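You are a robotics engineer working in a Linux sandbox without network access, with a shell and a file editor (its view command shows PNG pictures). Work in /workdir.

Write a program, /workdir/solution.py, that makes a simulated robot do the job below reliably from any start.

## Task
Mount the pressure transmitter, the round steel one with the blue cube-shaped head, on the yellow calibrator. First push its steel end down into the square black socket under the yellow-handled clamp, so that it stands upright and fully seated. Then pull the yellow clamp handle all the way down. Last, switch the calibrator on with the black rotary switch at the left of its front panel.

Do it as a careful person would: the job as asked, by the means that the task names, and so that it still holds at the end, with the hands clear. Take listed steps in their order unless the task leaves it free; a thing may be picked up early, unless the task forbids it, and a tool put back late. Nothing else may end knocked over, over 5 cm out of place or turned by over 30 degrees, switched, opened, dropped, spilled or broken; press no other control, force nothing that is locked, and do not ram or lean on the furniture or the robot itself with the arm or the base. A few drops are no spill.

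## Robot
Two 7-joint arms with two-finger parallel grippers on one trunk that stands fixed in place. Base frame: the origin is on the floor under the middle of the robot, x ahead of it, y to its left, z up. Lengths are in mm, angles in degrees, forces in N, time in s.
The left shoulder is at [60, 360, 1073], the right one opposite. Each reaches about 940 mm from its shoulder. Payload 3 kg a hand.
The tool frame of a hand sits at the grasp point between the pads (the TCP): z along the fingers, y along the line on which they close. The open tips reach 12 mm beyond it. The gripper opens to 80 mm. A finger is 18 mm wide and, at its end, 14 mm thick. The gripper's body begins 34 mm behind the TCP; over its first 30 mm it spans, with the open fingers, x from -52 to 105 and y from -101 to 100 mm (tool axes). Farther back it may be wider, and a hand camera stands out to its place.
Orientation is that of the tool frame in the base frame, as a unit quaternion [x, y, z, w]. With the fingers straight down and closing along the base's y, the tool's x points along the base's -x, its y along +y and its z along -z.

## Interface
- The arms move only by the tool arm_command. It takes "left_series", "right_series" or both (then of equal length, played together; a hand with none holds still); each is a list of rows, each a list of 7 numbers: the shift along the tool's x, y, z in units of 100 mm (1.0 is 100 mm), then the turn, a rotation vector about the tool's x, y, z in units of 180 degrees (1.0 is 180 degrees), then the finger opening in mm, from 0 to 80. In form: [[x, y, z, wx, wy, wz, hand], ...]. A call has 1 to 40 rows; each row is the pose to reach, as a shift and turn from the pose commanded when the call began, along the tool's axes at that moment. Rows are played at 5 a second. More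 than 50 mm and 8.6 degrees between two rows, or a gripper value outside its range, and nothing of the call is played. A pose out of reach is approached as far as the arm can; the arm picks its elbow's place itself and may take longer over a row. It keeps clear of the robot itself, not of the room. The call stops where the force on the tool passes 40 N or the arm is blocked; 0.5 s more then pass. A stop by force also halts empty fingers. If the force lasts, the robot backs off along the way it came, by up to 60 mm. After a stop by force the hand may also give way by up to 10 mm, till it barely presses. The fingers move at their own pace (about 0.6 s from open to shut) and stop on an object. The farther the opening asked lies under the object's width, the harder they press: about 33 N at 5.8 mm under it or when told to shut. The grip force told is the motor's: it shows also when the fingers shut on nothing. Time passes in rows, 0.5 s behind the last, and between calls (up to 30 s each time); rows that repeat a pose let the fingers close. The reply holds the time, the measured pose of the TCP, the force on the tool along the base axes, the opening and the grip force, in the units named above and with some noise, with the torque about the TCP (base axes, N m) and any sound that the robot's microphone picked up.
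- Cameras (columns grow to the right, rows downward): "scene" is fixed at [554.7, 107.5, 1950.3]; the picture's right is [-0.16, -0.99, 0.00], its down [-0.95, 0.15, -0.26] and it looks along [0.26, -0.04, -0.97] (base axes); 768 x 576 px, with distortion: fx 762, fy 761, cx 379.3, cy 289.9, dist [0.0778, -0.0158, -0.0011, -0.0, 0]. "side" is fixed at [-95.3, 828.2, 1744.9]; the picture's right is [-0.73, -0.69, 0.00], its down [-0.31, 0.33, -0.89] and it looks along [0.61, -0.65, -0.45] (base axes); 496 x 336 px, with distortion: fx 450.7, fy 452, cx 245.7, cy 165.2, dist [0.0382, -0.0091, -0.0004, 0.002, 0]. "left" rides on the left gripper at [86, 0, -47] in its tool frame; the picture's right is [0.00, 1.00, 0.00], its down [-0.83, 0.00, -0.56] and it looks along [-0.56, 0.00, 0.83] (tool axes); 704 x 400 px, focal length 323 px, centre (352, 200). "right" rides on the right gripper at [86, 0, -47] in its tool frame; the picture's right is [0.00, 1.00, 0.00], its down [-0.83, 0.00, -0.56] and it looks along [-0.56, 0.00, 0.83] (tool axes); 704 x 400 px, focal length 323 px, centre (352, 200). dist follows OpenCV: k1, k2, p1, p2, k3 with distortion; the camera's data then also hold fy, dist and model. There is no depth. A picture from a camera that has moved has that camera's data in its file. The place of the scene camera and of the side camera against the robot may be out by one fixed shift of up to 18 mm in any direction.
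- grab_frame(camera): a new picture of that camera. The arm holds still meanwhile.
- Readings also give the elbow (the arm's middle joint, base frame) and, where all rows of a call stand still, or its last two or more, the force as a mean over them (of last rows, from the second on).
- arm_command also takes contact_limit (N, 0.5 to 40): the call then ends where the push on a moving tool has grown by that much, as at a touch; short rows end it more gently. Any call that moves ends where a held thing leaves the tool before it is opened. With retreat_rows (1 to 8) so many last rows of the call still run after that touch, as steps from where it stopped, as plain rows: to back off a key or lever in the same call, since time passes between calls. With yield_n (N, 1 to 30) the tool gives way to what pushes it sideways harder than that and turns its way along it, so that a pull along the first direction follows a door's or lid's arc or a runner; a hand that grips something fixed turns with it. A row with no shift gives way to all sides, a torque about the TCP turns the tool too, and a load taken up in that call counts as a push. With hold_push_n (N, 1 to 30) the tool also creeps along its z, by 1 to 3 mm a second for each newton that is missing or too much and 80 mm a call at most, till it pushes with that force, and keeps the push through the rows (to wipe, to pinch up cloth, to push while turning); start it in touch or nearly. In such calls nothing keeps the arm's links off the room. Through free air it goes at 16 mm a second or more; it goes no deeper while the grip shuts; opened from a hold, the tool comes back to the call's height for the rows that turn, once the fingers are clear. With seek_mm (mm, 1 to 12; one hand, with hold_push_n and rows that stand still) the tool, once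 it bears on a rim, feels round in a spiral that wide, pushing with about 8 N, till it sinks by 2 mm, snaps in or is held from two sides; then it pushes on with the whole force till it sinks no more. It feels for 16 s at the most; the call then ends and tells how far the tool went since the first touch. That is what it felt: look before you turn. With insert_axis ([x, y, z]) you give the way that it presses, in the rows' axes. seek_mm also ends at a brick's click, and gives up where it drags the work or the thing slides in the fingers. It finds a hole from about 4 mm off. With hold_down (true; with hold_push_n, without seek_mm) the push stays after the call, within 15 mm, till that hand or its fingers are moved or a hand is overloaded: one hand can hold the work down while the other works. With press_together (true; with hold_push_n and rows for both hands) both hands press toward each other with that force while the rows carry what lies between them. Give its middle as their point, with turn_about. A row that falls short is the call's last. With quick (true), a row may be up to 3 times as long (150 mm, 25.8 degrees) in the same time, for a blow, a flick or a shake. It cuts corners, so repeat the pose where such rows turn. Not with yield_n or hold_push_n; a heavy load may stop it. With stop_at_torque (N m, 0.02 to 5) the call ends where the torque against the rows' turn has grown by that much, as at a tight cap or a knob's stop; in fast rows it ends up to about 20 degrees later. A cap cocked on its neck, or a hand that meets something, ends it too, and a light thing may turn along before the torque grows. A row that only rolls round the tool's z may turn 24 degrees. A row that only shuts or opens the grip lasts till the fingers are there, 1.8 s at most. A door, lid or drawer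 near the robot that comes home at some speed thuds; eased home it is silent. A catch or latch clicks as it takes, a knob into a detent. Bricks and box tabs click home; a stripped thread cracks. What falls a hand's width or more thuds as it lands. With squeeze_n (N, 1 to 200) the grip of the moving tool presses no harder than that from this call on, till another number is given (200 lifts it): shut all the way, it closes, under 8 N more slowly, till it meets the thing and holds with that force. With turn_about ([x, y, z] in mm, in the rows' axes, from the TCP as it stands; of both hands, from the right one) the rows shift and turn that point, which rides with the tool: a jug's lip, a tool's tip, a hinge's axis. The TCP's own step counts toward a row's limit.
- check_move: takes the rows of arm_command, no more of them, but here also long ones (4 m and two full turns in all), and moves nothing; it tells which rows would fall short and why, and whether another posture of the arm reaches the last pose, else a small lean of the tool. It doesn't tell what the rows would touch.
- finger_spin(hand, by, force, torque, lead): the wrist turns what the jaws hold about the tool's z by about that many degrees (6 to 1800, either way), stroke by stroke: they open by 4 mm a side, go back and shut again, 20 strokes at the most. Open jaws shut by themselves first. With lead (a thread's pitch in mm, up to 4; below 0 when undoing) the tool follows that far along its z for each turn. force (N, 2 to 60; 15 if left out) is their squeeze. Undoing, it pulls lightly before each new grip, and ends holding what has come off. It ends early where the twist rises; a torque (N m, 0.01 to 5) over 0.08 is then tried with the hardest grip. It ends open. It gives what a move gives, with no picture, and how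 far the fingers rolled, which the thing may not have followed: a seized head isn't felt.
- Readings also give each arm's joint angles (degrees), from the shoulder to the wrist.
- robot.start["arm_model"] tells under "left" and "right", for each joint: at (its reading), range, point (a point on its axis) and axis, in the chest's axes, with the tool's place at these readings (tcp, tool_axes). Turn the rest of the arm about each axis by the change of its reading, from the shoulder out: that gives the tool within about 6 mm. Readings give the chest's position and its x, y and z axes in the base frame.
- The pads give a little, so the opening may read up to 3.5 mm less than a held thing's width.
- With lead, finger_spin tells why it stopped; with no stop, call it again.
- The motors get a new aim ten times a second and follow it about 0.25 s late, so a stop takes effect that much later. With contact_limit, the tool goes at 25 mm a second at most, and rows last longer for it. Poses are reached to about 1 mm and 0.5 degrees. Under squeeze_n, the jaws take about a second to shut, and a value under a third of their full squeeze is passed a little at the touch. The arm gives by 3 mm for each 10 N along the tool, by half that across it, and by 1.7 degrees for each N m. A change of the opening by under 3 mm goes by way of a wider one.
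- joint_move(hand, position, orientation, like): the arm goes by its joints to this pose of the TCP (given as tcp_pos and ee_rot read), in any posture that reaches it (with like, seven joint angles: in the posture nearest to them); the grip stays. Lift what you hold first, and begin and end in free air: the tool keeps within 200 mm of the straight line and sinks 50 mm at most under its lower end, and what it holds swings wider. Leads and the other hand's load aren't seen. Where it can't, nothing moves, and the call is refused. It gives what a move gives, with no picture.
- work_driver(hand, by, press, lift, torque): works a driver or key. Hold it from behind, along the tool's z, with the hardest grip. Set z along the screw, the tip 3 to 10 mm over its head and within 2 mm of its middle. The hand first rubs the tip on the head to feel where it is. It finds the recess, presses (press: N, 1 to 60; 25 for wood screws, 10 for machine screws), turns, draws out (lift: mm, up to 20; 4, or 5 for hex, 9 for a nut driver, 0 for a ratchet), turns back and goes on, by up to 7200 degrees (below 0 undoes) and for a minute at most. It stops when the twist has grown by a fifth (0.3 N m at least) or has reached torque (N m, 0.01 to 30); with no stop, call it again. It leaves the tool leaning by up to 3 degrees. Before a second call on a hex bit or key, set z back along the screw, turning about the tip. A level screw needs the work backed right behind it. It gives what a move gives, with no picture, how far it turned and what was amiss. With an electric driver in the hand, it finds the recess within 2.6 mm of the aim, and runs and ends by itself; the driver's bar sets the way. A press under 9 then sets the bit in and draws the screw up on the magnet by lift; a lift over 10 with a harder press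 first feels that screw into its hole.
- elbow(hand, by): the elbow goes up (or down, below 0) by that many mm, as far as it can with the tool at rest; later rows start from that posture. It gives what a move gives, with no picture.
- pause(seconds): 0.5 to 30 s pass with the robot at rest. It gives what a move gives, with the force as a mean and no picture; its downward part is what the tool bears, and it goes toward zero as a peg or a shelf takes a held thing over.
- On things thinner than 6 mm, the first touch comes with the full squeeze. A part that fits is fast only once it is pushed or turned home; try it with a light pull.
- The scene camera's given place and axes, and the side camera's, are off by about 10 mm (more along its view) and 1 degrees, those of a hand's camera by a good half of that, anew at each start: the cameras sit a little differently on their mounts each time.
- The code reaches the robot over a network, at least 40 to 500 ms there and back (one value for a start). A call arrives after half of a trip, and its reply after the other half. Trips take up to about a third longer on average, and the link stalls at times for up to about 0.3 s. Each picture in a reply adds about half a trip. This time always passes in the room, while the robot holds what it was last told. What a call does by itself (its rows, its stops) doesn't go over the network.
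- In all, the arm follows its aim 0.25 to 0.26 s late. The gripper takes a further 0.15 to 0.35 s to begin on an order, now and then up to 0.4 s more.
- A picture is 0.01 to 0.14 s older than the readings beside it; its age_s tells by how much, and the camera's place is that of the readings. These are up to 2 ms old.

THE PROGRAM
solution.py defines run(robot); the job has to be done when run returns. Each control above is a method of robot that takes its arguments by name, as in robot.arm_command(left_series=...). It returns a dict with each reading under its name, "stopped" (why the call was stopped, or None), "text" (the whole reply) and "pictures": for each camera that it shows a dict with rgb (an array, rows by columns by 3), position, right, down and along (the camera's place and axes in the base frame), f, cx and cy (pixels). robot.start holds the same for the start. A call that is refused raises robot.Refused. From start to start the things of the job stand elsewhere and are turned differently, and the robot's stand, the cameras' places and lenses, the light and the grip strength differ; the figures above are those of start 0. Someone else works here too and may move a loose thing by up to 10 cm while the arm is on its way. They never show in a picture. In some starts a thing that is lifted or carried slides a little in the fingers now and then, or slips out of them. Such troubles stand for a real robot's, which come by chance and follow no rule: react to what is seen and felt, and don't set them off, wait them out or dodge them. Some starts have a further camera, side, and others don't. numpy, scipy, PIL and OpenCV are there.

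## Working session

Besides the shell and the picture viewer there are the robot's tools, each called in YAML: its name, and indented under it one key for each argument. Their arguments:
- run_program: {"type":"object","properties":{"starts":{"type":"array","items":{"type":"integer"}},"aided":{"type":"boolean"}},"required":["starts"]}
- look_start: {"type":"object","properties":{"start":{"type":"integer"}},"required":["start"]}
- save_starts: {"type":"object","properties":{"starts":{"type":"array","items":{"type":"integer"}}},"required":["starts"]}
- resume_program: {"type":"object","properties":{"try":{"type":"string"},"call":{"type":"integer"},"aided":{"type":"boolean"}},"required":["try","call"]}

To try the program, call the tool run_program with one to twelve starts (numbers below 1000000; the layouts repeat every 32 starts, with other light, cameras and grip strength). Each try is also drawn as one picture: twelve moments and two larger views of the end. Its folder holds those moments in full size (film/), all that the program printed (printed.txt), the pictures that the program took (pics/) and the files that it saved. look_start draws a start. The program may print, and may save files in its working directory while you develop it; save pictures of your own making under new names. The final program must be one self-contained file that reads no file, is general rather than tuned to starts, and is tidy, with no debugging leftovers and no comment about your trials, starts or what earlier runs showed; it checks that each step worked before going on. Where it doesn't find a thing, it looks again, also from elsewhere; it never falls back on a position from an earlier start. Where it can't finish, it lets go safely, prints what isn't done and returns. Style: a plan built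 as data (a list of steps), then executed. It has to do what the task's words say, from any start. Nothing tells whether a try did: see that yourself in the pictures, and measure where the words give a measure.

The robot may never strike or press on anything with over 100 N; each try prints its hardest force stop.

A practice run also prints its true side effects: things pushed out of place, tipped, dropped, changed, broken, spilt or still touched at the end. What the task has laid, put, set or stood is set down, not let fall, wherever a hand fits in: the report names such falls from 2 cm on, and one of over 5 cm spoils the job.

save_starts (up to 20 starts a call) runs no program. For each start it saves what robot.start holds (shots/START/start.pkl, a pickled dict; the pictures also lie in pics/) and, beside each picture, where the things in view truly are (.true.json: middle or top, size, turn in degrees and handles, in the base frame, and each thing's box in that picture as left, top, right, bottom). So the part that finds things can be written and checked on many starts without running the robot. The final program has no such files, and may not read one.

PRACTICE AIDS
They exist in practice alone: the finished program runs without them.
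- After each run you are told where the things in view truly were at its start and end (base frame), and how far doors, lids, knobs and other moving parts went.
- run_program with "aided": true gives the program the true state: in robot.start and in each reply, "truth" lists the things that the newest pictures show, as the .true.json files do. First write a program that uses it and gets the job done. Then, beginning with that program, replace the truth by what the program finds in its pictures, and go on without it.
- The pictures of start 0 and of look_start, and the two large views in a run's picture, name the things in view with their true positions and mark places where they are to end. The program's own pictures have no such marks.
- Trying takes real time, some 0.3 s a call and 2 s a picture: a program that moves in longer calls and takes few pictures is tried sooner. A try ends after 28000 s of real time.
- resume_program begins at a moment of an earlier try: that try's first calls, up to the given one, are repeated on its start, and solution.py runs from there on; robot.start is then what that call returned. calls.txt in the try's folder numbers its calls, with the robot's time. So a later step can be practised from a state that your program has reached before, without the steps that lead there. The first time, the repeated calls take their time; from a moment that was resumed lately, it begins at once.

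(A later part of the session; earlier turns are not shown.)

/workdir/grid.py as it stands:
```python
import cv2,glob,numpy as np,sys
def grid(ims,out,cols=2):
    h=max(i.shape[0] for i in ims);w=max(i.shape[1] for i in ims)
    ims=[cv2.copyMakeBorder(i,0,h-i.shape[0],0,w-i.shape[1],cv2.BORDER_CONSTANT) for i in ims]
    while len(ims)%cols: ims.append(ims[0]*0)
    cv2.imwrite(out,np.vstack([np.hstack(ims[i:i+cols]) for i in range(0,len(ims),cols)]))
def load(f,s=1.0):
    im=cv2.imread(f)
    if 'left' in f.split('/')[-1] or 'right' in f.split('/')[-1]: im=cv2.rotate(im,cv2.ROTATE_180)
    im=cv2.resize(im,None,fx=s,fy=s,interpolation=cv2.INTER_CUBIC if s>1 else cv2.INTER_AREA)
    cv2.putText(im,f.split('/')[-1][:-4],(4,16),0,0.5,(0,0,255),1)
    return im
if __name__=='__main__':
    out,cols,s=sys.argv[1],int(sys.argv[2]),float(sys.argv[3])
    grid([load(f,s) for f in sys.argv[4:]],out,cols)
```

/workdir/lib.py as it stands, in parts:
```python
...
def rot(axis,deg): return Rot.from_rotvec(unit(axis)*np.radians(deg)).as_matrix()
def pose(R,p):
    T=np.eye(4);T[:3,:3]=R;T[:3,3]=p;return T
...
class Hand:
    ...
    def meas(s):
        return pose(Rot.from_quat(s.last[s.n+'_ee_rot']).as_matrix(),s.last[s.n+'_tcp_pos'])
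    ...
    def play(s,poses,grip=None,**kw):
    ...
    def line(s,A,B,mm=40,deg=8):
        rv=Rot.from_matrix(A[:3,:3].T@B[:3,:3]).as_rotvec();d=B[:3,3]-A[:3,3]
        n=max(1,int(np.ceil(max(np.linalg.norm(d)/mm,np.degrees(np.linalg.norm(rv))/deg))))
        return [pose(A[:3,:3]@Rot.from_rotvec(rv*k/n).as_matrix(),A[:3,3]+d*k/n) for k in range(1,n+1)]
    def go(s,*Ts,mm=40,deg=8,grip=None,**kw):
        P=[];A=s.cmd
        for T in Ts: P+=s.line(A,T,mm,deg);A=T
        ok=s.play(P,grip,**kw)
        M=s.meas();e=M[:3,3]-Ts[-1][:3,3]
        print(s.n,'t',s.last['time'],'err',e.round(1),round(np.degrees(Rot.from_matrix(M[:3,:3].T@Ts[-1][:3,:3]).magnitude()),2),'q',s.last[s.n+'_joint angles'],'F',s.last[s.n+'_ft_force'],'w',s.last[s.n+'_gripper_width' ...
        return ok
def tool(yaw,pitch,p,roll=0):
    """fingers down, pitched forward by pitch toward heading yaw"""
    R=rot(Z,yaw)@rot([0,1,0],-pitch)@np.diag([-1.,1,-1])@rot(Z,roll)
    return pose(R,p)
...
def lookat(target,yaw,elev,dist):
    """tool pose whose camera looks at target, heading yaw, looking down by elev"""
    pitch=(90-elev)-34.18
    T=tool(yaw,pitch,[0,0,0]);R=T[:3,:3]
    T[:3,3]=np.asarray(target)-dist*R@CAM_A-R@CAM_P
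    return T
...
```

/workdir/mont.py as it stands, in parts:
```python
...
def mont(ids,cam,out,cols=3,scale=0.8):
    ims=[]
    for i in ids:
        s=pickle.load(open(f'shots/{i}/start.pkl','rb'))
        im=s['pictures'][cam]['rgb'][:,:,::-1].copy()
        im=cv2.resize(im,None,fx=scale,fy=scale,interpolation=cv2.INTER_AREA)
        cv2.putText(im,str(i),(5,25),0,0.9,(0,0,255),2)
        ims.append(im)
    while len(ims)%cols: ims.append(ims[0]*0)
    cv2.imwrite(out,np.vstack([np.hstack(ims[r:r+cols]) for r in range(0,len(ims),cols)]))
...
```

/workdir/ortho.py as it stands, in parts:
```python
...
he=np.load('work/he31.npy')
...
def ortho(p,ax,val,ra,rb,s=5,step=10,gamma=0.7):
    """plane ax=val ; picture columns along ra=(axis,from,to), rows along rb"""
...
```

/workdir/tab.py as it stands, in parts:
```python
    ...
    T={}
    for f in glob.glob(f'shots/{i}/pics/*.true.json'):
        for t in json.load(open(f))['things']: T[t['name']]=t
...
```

View /workdir/work/a.png

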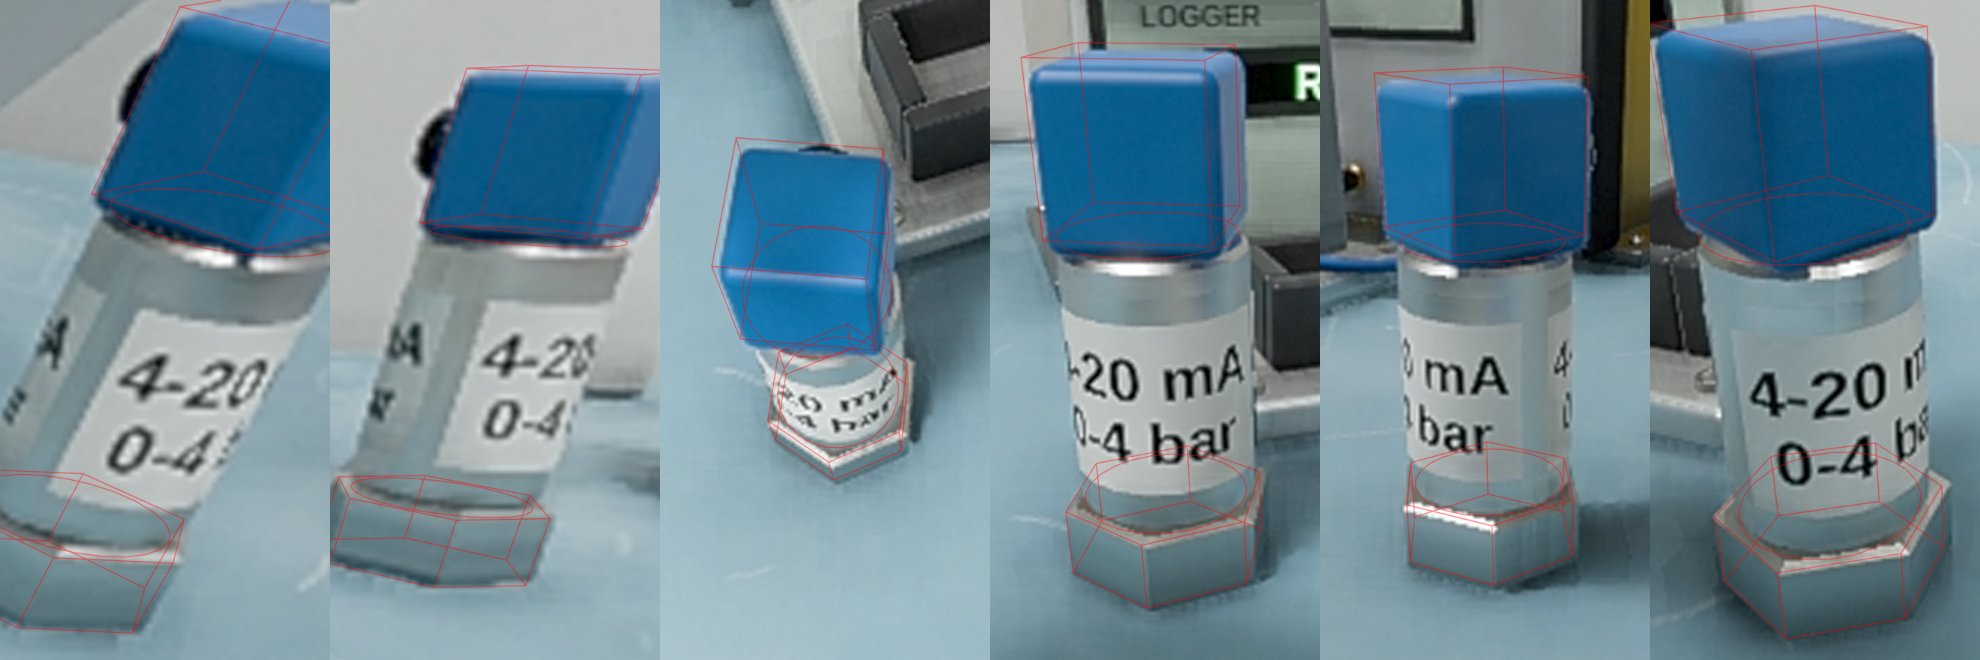

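View /workdir/work/b.png

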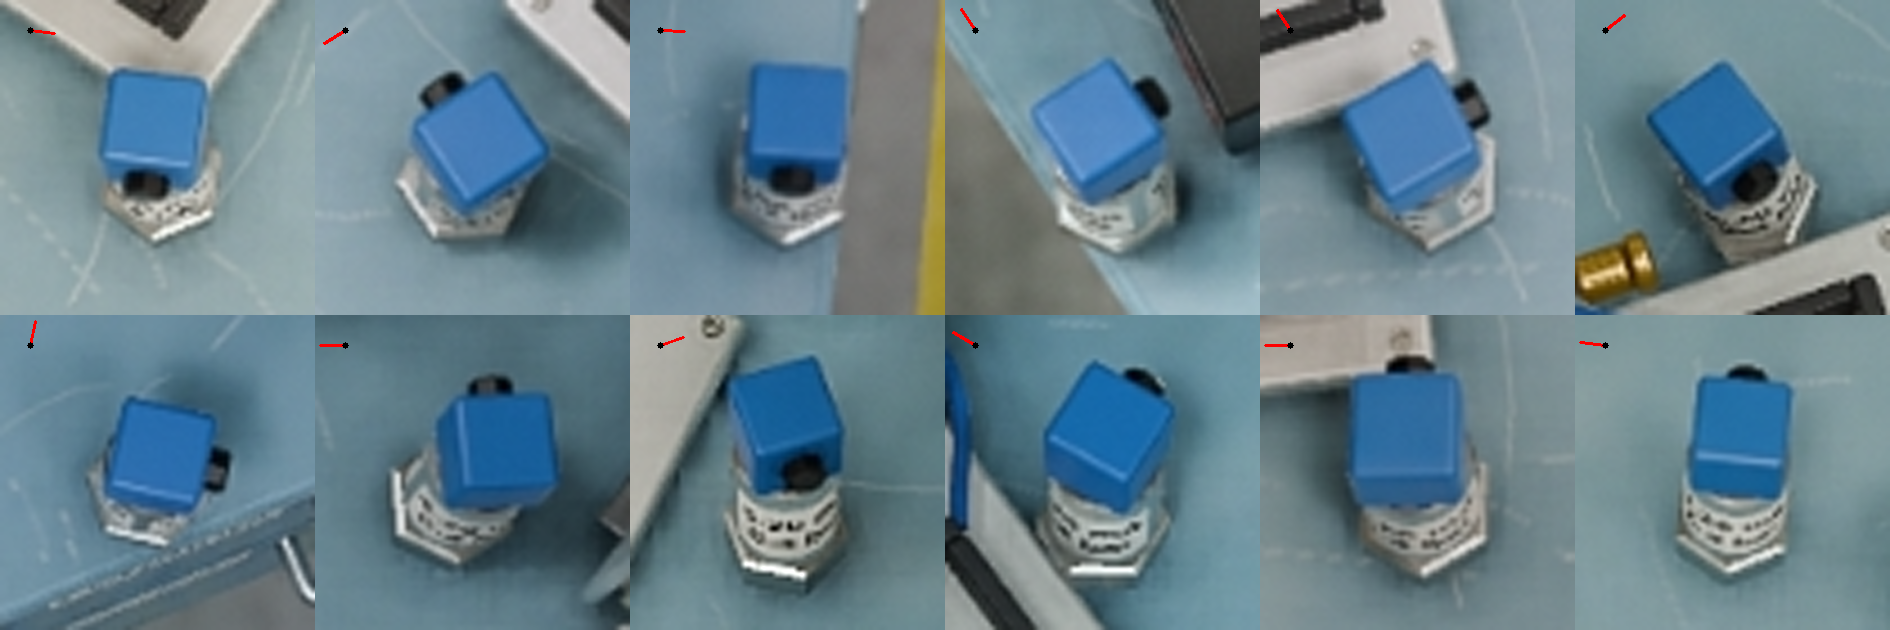

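```bash
cd /workdir && python3 - <<'E'
import re
s=open('lib.py').read()
s=s.replace("""        ok=s.play(P,grip,**kw)
        M=s.meas();e=M[:3,3]-Ts[-1][:3,3]
""","""        ok=s.play(P+[P[-1]],grip,**kw)
        M=s.meas();e=M[:3,3]-Ts[-1][:3,3]
        if np.linalg.norm(e)>6 and not kw: s.cmd=M;print('SHORT',s.last['text'][-300:])
""")
open('lib.py','w').write(s)
E
cat > solution.py <<'E'
import sys; sys.path.insert(0,'/workdir')
import numpy as np, pickle, os
from lib import *
def run(robot):
    h=Hand(robot,'right');l=Hand(robot,'left')
    log=[]
    def snap():
        a=robot.pause(seconds=0.5)
        r=robot.grab_frame(camera='left');log.append((a,r))
    l.go(tool(0,0,[420,350,1300]))
    h.go(tool(0,0,[480,-200,1200]))
    V=lookat([480,-200,1290],-90,0,430)
    l.go(V)
    for y in (0,45,90,135,-45,-90):
        h.go(tool(y,0,[480,-200,1200]));snap()
    h.go(tool(0,0,[480,-200,1200]),grip=0);snap()
    h.go(tool(90,0,[480,-200,1200]),grip=0);snap()
    h.go(tool(90,45,[480,-150,1250]),grip=0);snap()
    h.go(tool(90,85,[480,-100,1290]),grip=0);snap()
    pickle.dump(log,open('log.pkl','wb'))
E
```

```text
(no output)
```

run_program:
  starts: [31]
  aided: true

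```text
start 31: the program ran to its end; ended at 41 s after 33 calls; force stops 0; side effects: none; picture: runs/005_start31/film.png
truly, at the start (base frame, mm): pressure transmitter middle [630.0, -368.0, 898.0], turned 65.0 degrees; transmitter port top [700.0, -170.0, 862.0], turned -90.0 degrees; transmitter clamp middle [770.0, -170.0, 1100.0], turned to 85.0 degrees (shut 0.0, open 85.0); loop calibrator power switch middle [829.0, -95.0, 895.0], turned to -0.0 degrees (shut 0.0, open 70.0); register clamp head middle [743.0, 170.0, 1020.0], slid to -0.0 (shut 0.0, open 9.0); register clamp middle [780.0, 170.0, 1050.0], turned to 85.0 degrees (shut 0.0, open 85.0)
truly, at the end (base frame, mm): pressure transmitter middle [630.0, -368.0, 898.0], turned 65.0 degrees; transmitter port top [700.0, -170.0, 862.0], turned -90.0 degrees; transmitter clamp middle [770.0, -170.0, 1100.0], turned to 85.0 degrees (shut 0.0, open 85.0); loop calibrator power switch middle [829.0, -95.0, 895.0], turned to -0.0 degrees (shut 0.0, open 70.0); transmitter clamp head middle [736.0, -170.0, 1070.0], slid to -0.0 (shut 0.0, open 9.0); register clamp head middle [743.0, 170.0, 1020.0], slid to -0.0 (shut 0.0, open 9.0); register clamp middle [780.0, 170.0, 1050.0], turned to 85.0 degrees (shut 0.0, open 85.0); data logger middle [560.0, -470.0, 890.0], turned -95.0 degrees; meter register middle [557.0, 70.0, 873.0], turned -98.0 degrees
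truly, parts that move: transmitter clamp turns from 0 (shut) to 85 (open) degrees: 85 at the start, 85 to 85 on the way, 85 at the end; loop calibrator power switch turns from 0 (shut) to 70 (open) degrees: -0 at the start, -0 to -0 on the way, -0 at the end; register clamp head slides from 0 (shut) to 9 (open) mm: -0 at the start, -0 to -0 on the way, -0 at the end; register clamp turns from 0 (shut) to 85 (open) degrees: 85 at the start, 85 to 85 on the way, 85 at the end; coil test contact head slides from 0 (shut) to 9 (open) mm: -0 at the start, -0 to -0 on the way, -0 at the end; transmitter clamp head slides from 0 (shut) to 9 (open) mm: -0 at the start, -0 to -0 on the way, -0 at the end
left t 2.4 err [-1.2  1.8 -0.2] 0.0 q [14.9, -33.4, -9.0, 116.5, -4.9, 96.5, 6.9] F [0.1, -0.6, -0.4] w 79.9
right t 4.6 err [1.1 1.  1.5] 0.11 q [7.1, -20.3, 11.7, 120.4, 4.1, 79.6, 17.3] F [0.4, 0.3, 0.0] w 80.2
left t 8.0 err [ 0.9 -0.2  1.5] 0.15 q [60.9, -34.0, -37.6, 120.7, 33.0, 64.6, -74.8] F [0.3, -0.2, -0.1] w 79.9
right t 9.0 err [1.3 1.1 1.5] 0.0 q [7.1, -20.3, 11.7, 120.4, 4.1, 79.6, 17.3] F [-0.4, -0.8, 0.3] w 80.2
right t 12.3 err [ 0.5 -0.2  0.2] 0.03 q [13.5, -20.2, 6.2, 120.9, 2.2, 79.2, -26.2] F [-0.5, -0.1, -0.3] w 80.2
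right t 15.6 err [ 0.1  0.3 -0.1] 0.23 q [19.8, -20.0, 0.9, 120.9, 0.3, 79.3, -69.5] F [1.1, 0.6, 0.1] w 80.2
right t 18.9 err [0.  0.3 0.1] 0.14 q [26.1, -20.1, -4.4, 120.9, -1.6, 79.3, -112.8] F [0.4, -1.0, -0.2] w 80.2
right t 25.8 err [-0.9  0.6  0.7] 23.97 q [147.6, -98.8, -36.6, 111.6, -75.2, 142.5, -208.7] F [1.1, -0.6, 1.0] w 80.2
right t 29.8 err [-1.2  0.4  1. ] 23.83 q [128.9, -81.2, -49.6, 113.7, -62.0, 122.0, -172.3] F [0.7, 0.3, 0.6] w 80.2
right t 33.2 err [-2.4  1.2  1.8] 68.56 q [148.1, -98.7, -36.3, 111.4, -75.1, 143.0, -208.8] F [-0.8, 0.3, 0.0] w 0.0
right t 35.3 err [-3.3  1.9  1.8] 158.65 q [148.1, -98.7, -36.4, 111.5, -75.0, 142.9, -208.6] F [0.0, 0.0, -0.2] w 0.0
SHORT roached as far as the arm can: row 2 (row 2: joint 2, 7 at its end (1 is at the shoulder); short by 13.0 mm and 8.0 degrees)
right joints allow a turn about the tool's z of: [360.0, 0.0]
chest position: [-0.0, 0.0, 1072.9]
chest axes: [[1.0, 0.0001, 0.0001], [-0.0001, 1.0, 0.0], [-0.0001, 0.0, 1.0]]
right t 37.6 err [ -1.7 -55.7 -39.7] 159.9 q [155.0, -98.8, -32.4, 109.8, -81.4, 153.7, -208.7] F [-0.2, 0.0, 0.1] w 0.0
SHORT ut of reach, approached as far as the arm can: row 1 (row 1: joint 2, 7 at its end (1 is at the shoulder); short by 6.0 mm and 8.0 degrees)
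right joints allow a turn about the tool's z of: [360.0, 0.0]
chest position: [0.1, 0.0, 1072.9]
chest axes: [[1.0, 0.0, 0.0], [0.0, 1.0, 0.0], [0.0, 0.0, 1.0]]
right t 39.7 err [  -2.4 -104.5  -78.7] 163.63 q [155.1, -98.6, -32.4, 109.7, -81.2, 153.7, -208.5] F [0.1, 0.3, -0.1] w 0.0
```

```bash
cd /workdir && python3 - <<'E'
import pickle,numpy as np,cv2
import ortho as o
from lib import *
from grid import grid
L=pickle.load(open('runs/005_start31/log.pkl','rb'))
ims=[]
for k,(ax,ra) in zip((0,2,1,3),((1,(0,130,-130)),(0,(1,130,-130)),(1,(0,130,-130)),(0,(1,130,-130)))):
    a,r=L[k];p=dict(r['pictures']['left'])
    T=pose(Rot.from_quat(a['right_ee_rot']).as_matrix(),a['right_tcp_pos']);Ti=np.linalg.inv(T)
    for n in('right','down','along'): p[n]=Ti[:3,:3]@p[n]
    p['position']=Ti[:3,:3]@p['position']+Ti[:3,3]+o.O
    print(p['position']-o.O)
    o.he[:]=0
    ims.append(o.ortho(p,ax,0,ra,(2,-290,30),s=3,step=20))
grid(ims[:2],'work/a.png',2)
import glob
from grid import load
grid([load(f) for f in sorted(glob.glob('runs/005_start31/pics/*left.png'))[1:]],'work/b.png',3)
E
```

```text
[  0.3 429.2 -90.9]
[-430.1    -0.64  -92.4 ]
[-304.91  304.    -91.51]
[-303.5  -304.51  -93.2 ]
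```

View /workdir/work/a.png

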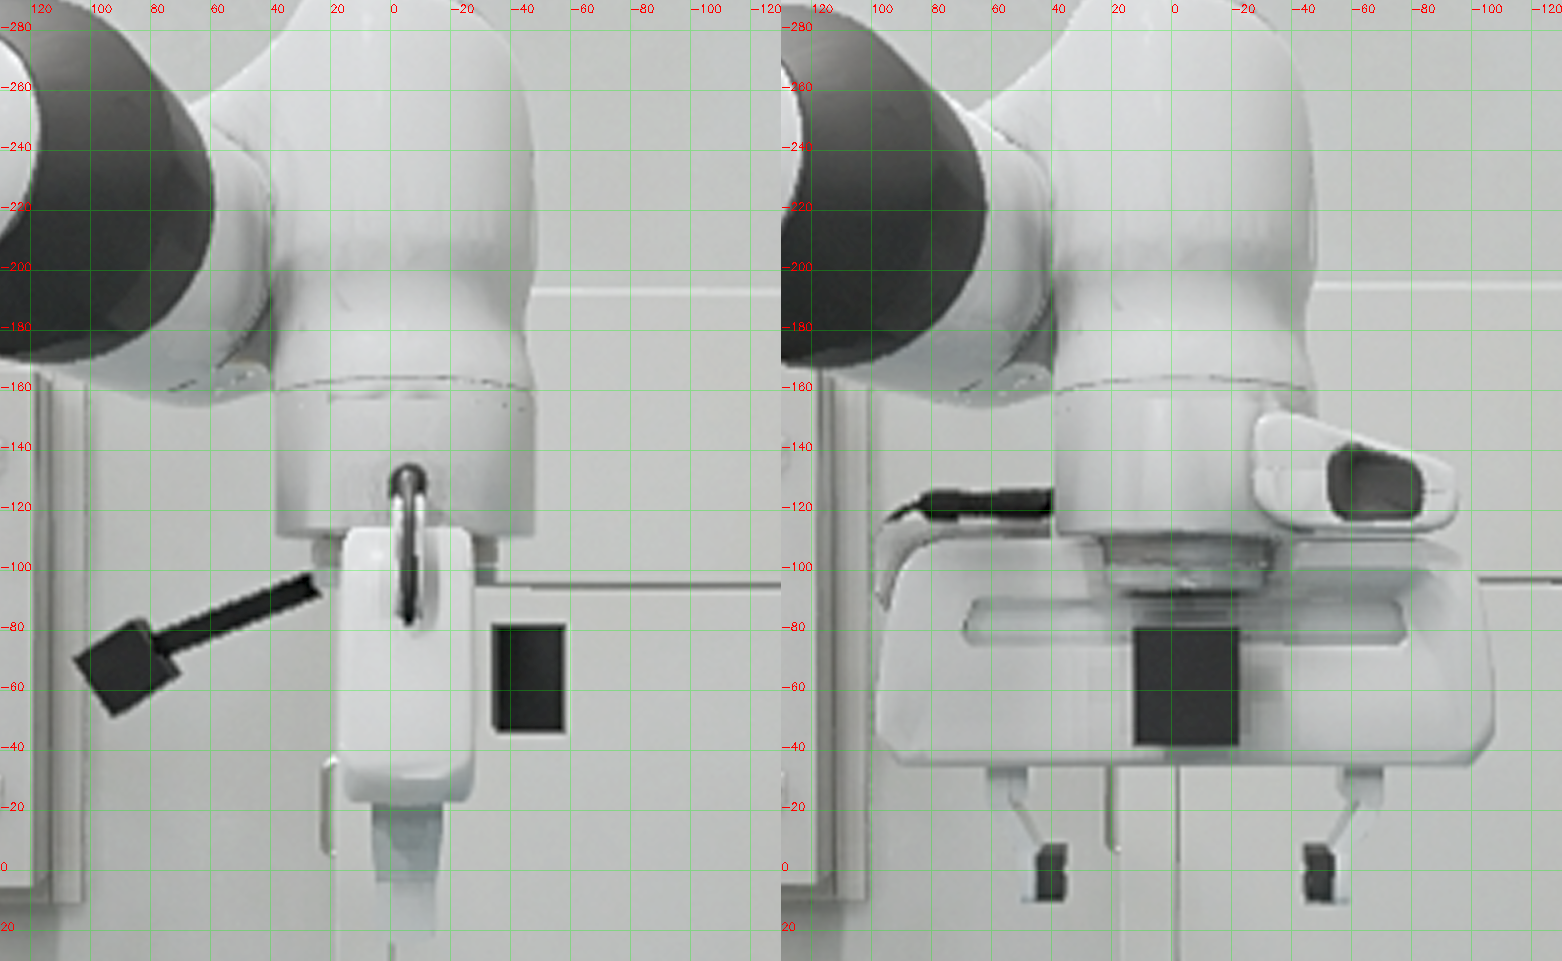

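View /workdir/work/b.png

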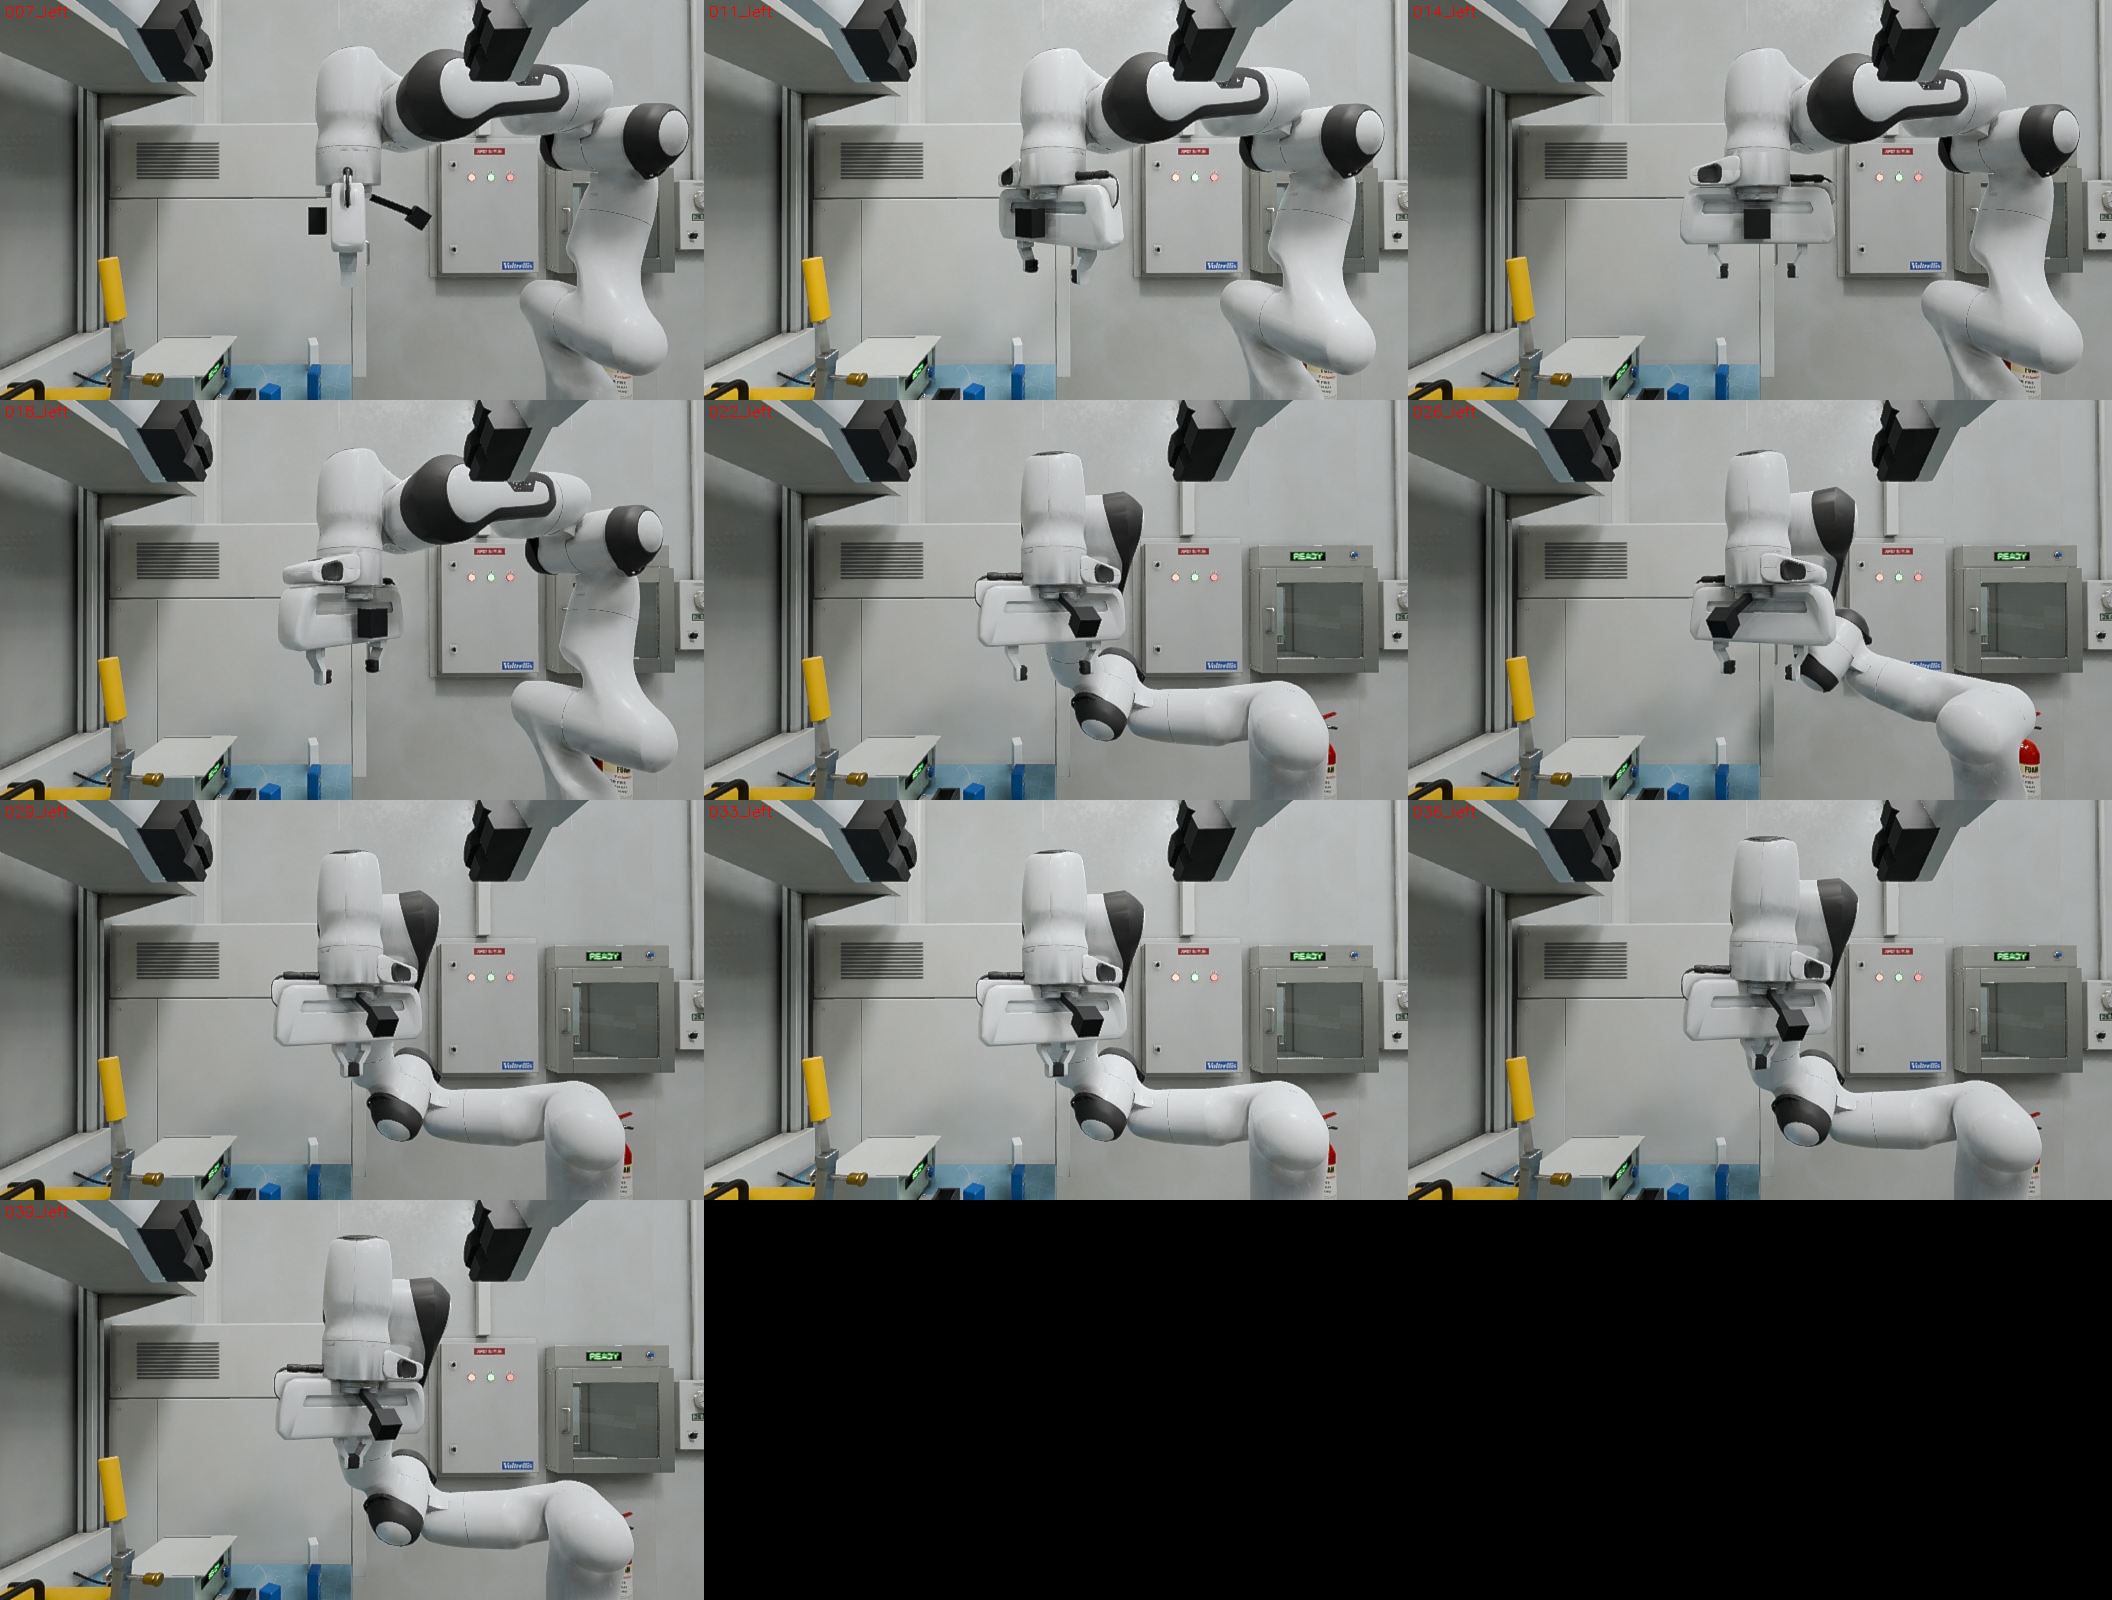

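```bash
cd /workdir && cat > bench.py <<'E'
import pickle,numpy as np,cv2,json,glob
from lib import *
from grid import grid
def load(i):
    s=pickle.load(open(f'shots/{i}/start.pkl','rb'));T={}
    for f in glob.glob(f'shots/{i}/pics/*.true.json'):
        for t in json.load(open(f))['things']: T[t['name']]=t
    po=T['transmitter port'];F=pose(rot(Z,po['yaw']+90),[*po['top'][:2],0])
    return s,T,F
def project(p,X):
    R=np.array([p['right'],p['down'],p['along']]).T
    q=(X-p['position'])@R;x=q[...,0]/q[...,2];y=q[...,1]/q[...,2]
    if 'dist' in p:
        k1,k2,p1,p2,k3=p['dist'];r2=x*x+y*y;g=1+k1*r2+k2*r2*r2+k3*r2**3
        x,y=x*g+2*p1*x*y+p2*(r2+2*x*x),y*g+p1*(r2+2*y*y)+2*p2*x*y
    return np.stack([x*p['f']+p['cx']-.5,y*p.get('fy',p['f'])+p['cy']-.5],-1)
def top(p,F,z,s=1.2,ur=(420,-260),vr=(800,-560),step=50):
    a=np.arange(vr[0],vr[1],-1/s);b=np.arange(ur[0],ur[1],-1/s)
    X=np.zeros((len(b),len(a),3));X[...,0]=b[:,None];X[...,1]=a;X[...,2]=z
    m=project(p,X@F[:3,:3].T+F[:3,3]).astype(np.float32)
    im=cv2.remap(p['rgb'][...,::-1].copy(),m[...,0],m[...,1],cv2.INTER_CUBIC);ov=im.copy()
    for t in range(-600,900,step):
        x=int((vr[0]-t)*s);cv2.line(ov,(x,0),(x,2000),(0,255,0),1);cv2.putText(im,str(t),(x,12),0,0.4,(0,0,255),1)
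        y=int((ur[0]-t)*s);cv2.line(ov,(0,y),(3000,y),(0,255,0),1);cv2.putText(im,str(t),(0,y),0,0.4,(0,0,255),1)
    return cv2.addWeighted(im,.75,ov,.25,0)
if __name__=='__main__':
    s,T,F=load(14);s2,T2,F2=load(6)
    a=top(s['pictures']['scene'],F,850)
    for i in range(32):
        _,T,Fi=load(i);c=np.linalg.inv(Fi)@np.r_[T['pressure transmitter']['centre'],1]
        x,y=int((800-c[1])*1.2),int((420-c[0])*1.2);g=np.radians(T['pressure transmitter']['yaw']-90-T['transmitter port']['yaw']-90)
        cv2.circle(a,(x,y),5,(0,0,255),-1);cv2.line(a,(x,y),(int(x-25*np.sin(g)),int(y-25*np.cos(g))),(0,0,255),2);cv2.putText(a,str(i),(x+6,y+14),0,0.45,(0,0,0),1)
        sh=[(np.linalg.inv(Fi)@[60,yy,1073,1])[:2].round() for yy in(360,-360)]
        print(i,c[:2].round(),round((np.degrees(g)+180)%360-180),'shoulders',*sh)
    grid([a,top(s2['pictures']['scene'],F2,990)],'work/a.png',1)
E
python3 bench.py
```

```text
0 [-54.  69.] 117 shoulders [-403.  782.] [-912.  273.]
1 [-172.  110.] 120 shoulders [-403.  782.] [-912.  273.]
2 [-98.  19.] 78 shoulders [-403.  583.] [-912.   74.]
3 [-202.   76.] 92 shoulders [-403.  632.] [-912.  123.]
4 [-204.  204.] 0 shoulders [-403.  583.] [-912.   74.]
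5 [-34.  78.] -167 shoulders [-740.  430.] [-740. -290.]
6 [-100.  -53.] -92 shoulders [-403.  782.] [-912.  273.]
7 [ -4. -69.] 108 shoulders [-403.  632.] [-912.  123.]
8 [-48.  86.] 177 shoulders [-640.  530.] [-640. -190.]
9 [-199.    8.] -125 shoulders [-453.  582.] [-962.   73.]
10 [-105.  102.] 106 shoulders [-403.  583.] [-912.   74.]
11 [-42. -80.] -176 shoulders [-640.  530.] [-640. -190.]
12 [ 43. 115.] -63 shoulders [-640.  730.] [-640.   10.]
13 [  73. -154.] 42 shoulders [-640.  530.] [-640. -190.]
14 [ 41. 177.] -138 shoulders [-403.  583.] [-912.   74.]
15 [-100.   60.] 39 shoulders [-403.  583.] [-912.   74.]
16 [-87. -76.] -6 shoulders [-403.  782.] [-912.  273.]
17 [-71.  11.] 98 shoulders [-403.  782.] [-912.  273.]
18 [-200.   -2.] 70 shoulders [-403.  583.] [-912.   74.]
19 [  8. -70.] -66 shoulders [-403.  482.] [-912.  -27.]
20 [ 11. 152.] -124 shoulders [-640.  780.] [-640.   60.]
21 [-135.   95.] 26 shoulders [-403.  632.] [-912.  123.]
22 [-69. 332.] -114 shoulders [-403.  532.] [-912.   23.]
23 [-190.  141.] 27 shoulders [-403.  583.] [-912.   74.]
24 [-44.  91.] -96 shoulders [-640.  730.] [-640.   10.]
25 [-81.  95.] -113 shoulders [-740.  430.] [-740. -290.]
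26 [-43. 185.] -169 shoulders [-403.  583.] [-912.   74.]
27 [  23. -172.] 116 shoulders [-690.  580.] [-690. -140.]
28 [-129.  -29.] 71 shoulders [-340.  310.] [-1060.   310.]
29 [ -70. -118.] -51 shoulders [-690.  480.] [-690. -240.]
30 [-196. -132.] 90 shoulders [-403.  583.] [-912.   74.]
31 [ -70. -198.] -25 shoulders [-640.  530.] [-640. -190.]
```

View /workdir/work/a.png

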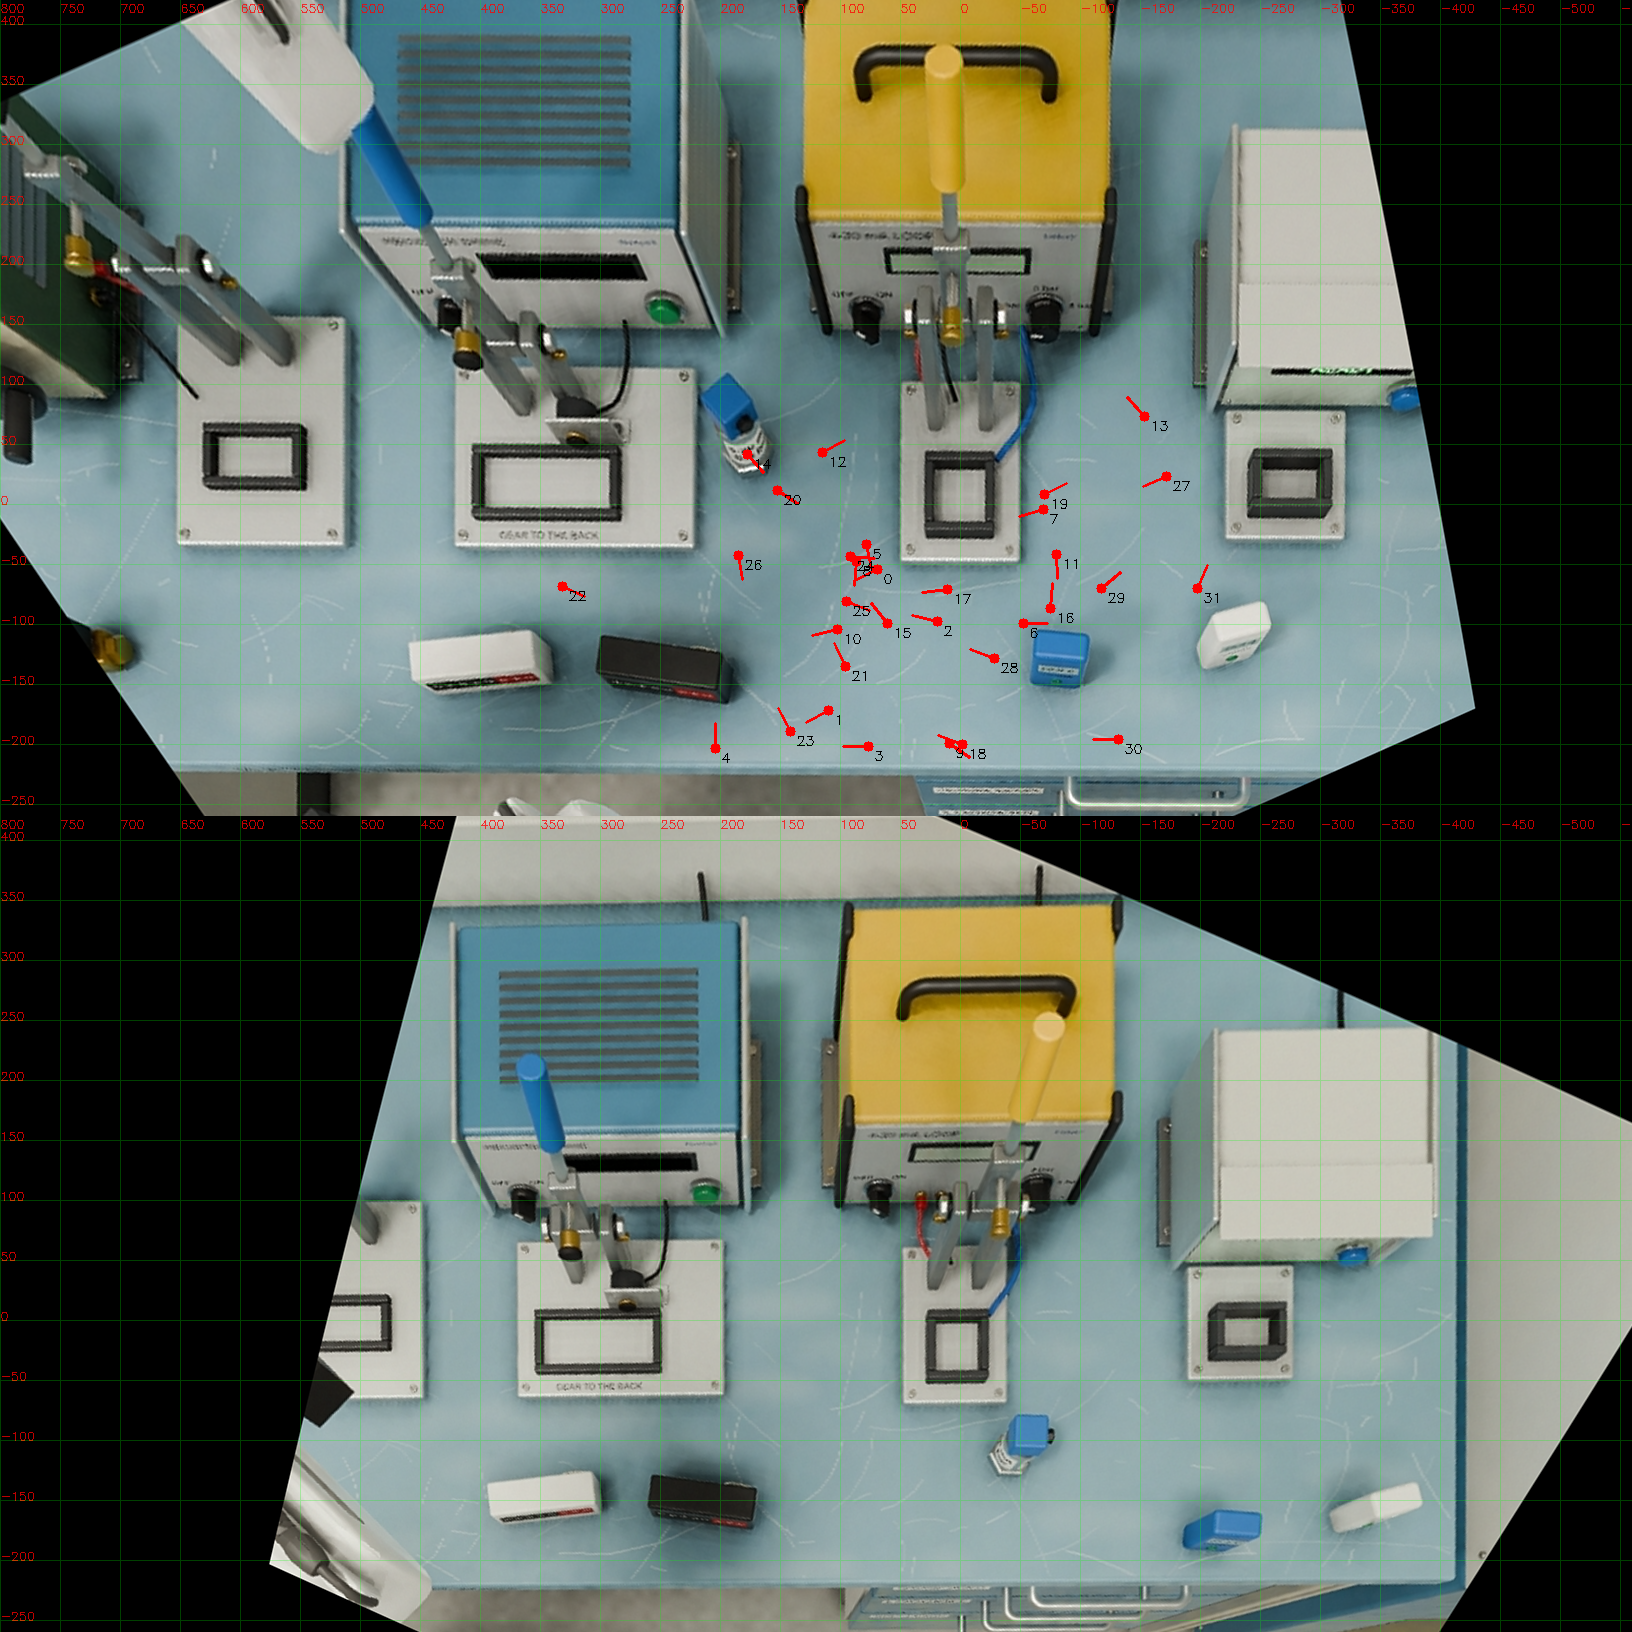

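```bash
cd /workdir && cat > coll.py <<'E'
import numpy as np
from lib import *
def shell(lo,hi,r,step):
    """spheres of radius r that line the inside of a box"""
    ax=[np.linspace(a+r,b-r,max(2,int(np.ceil((b-a-2*r)/step))+1)) if b-a>2*r else np.array([(a+b)/2]) for a,b in zip(lo,hi)]
    g=np.stack(np.meshgrid(*ax,indexing='ij'),-1).reshape(-1,3)
    on=np.zeros(len(g),bool)
    for k in range(3): on|=(g[:,k]==ax[k][0])|(g[:,k]==ax[k][-1])
    return np.c_[g[on],np.full(on.sum(),r)]
BODY=np.vstack([shell((-20,-101,-108),(20,101,-35),7,14),shell((-52,-18,-82),(-28,18,-46),3,12),
  [[x,y,z,8] for x,z in((93,-60),(99,-70),(86,-76),(80,-66)) for y in(-7,7)],[[30+12*k,0,-95+5*k,6] for k in range(5)],
  [[0,0,-100,33],[0,0,-135,48],[0,0,-170,46],[0,0,-210,48],[0,0,-250,48],[-48,-48,-128,20],[-30,-65,-128,18],[-65,-30,-128,18],[0,60,-120,12],[0,88,-112,12]]])
def fingers(w):
    a=np.vstack([shell((-9,w/2,-9),(9,w/2+14,12),2,7),shell((-10.5,w/2+8,-35),(10.5,w/2+24,-22),2,8),shell((-10,w/2+8,-22),(10,w/2+19,-9),2,8)])
    return a,a*[1,-1,1,1]
ENV={'bench':((-225,-450,0),(450,2000,850)),'plate':((-50,-49,850),(97,49,862)),'socket':((-32,-28,850),(32,28,880)),
'posts':((57,-26,850),(83,26,1016)),'bolts':((59,-37,975),(81,37,1014)),'case':((140,-105,850),(345,105,1000)),
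'guardL':((134,104,850),(165,116,1003)),'guardR':((134,-116,850),(165,-104,1003)),'drive':((130,190,850),(335,440,992)),
'rplate':((-45,215,850),(105,415,880)),'rclamp':((20,303,850),(105,377,1175)),'plug':((118,8,872),(140,40,886))}
SHUT={'lever':((-150,-12,990),(80,12,1045)),'tr':((-22,-22,850),(22,22,1030))}
def sdf(P,env):
    lo=np.array([b[0] for b in env.values()],float);hi=np.array([b[1] for b in env.values()],float)
    q=np.abs(P[...,None,:]-(lo+hi)/2)-(hi-lo)/2
    return np.linalg.norm(np.maximum(q,0),axis=-1)+np.minimum(q.max(-1),0)
def clear(T,S,env):
    d=(sdf(S[:,:3]@T[:3,:3].T+T[:3,3],env)-S[:,3:]).min(0);k=d.argmin()
    return d[k],list(env)[k]
E
cat > sw_search.py <<'E'
from coll import *
env={**ENV,**SHUT}
res=[]
for w,side in ((0,0),(30,1),(30,-1),(55,1),(55,-1),(80,1),(80,-1)):
  fa,fb=fingers(w)
  if w==0: tipc=np.array([[x,y,12] for x in(-9,9) for y in(-14,14)],float);S=np.vstack([BODY,fa[fa[:,2]<-9],fb[fb[:,2]<-9]])
  else:
    tipc=np.array([[x,side*y,12] for x in(-9,9) for y in(w/2,w/2+14)],float)
    me,other=(fa,fb) if side>0 else (fb,fa);S=np.vstack([BODY,me[me[:,2]<-9],other])
  out=[]
  for yaw in range(-80,21,10):
    for pitch in range(20,91,10):
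      for roll in range(-180,180,10):
        R=tool(yaw,pitch,[0,0,0],roll)[:3,:3]
        C=tipc@R.T
        k=np.argmax(C@[1.0,-0.82,-0.57]);deep=C[:,0].max()-C[k,0]
        if deep>8: continue
        c=[clear(pose(R,np.array([130-deep,v,z])-C[k]),S,env) for v,z in((85,900),(72,903))]
        m=min(c);out.append((round(m[0],1),m[1],yaw,pitch,roll,round(deep,1)))
  out.sort(reverse=True);print('w',w,side,'n>5',sum(o[0]>5 for o in out))
  for o in out[:8]:print('   ',*o)
E
time python3 sw_search.py
```

```text
w 0 0 n>5 0
    4.1 drive -50 40 110 0.0
    3.8 case -60 30 110 0.0
    2.0 rplate -60 40 110 0.0
    -0.1 case -40 30 120 0.0
    -0.2 case -40 40 -70 0.0
    -0.4 posts -50 30 120 0.0
    -1.1 bench -10 50 110 6.8
    -1.5 case -60 40 100 0.0
w 30 1 n>5 0
    1.9 case -50 20 120 0.0
    1.6 posts -40 20 130 0.0
    1.5 bolts -50 30 120 0.0
    0.7 bolts -40 30 120 0.0
    0.4 bench -50 70 -90 3.1
    -0.3 tr -50 70 -40 0.0
    -0.3 case -50 30 110 0.0
    -0.6 tr -40 70 -90 3.7
w 30 -1 n>5 0
    3.6 case -60 50 100 0.0
    2.2 case -70 40 100 0.0
    1.9 rplate -40 40 -70 0.0
    0.9 case -30 40 -70 0.0
    0.5 case -40 50 110 0.0
    0.4 guardL -60 40 110 0.0
    0.2 bolts -50 50 110 0.0
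    0.1 guardL -40 30 -60 0.0
w 55 1 n>5 0
    3.7 case -50 20 120 0.0
    3.1 guardL -50 70 -80 1.2
    3.0 bolts -50 70 -70 0.0
    2.4 posts -10 70 -150 4.5
    2.0 drive -10 70 -140 4.9
    1.8 bolts -40 20 130 0.0
    1.3 bolts -40 30 140 0.9
    1.2 guardL 0 50 -130 6.9
w 55 -1 n>5 0
    3.0 bolts -50 70 110 0.0
    2.2 case -30 30 -60 0.0
    1.8 bolts -20 80 110 7.3
    1.5 rclamp -70 50 100 0.0
    1.1 guardL -50 60 -160 0.0
    1.1 drive -20 50 -10 3.2
    0.8 rplate -40 30 -50 0.0
    0.8 bench -20 80 100 8.0
w 80 1 n>5 6
    9.8 bench -50 80 -80 0.0
    7.8 drive -20 90 -140 3.7
    6.3 drive -10 80 -140 3.4
    5.9 bolts 0 60 -130 5.4
    5.8 posts 0 70 -140 3.1
    5.1 drive 0 60 -140 4.5
    4.3 posts -10 90 -140 1.9
    4.2 bolts -50 80 -70 0.0
w 80 -1 n>5 5
    7.8 case -40 20 -50 0.0
    5.8 posts 0 70 40 3.1
    5.4 drive -10 70 50 5.2
    5.1 drive 0 60 40 4.5
    5.1 drive -50 20 -60 0.0
    4.0 tr 0 80 50 1.9
    4.0 tr 0 70 50 3.7
    4.0 tr 0 60 50 5.4
real	0m19.318s
user	0m19.086s
sys	0m0.079s
```

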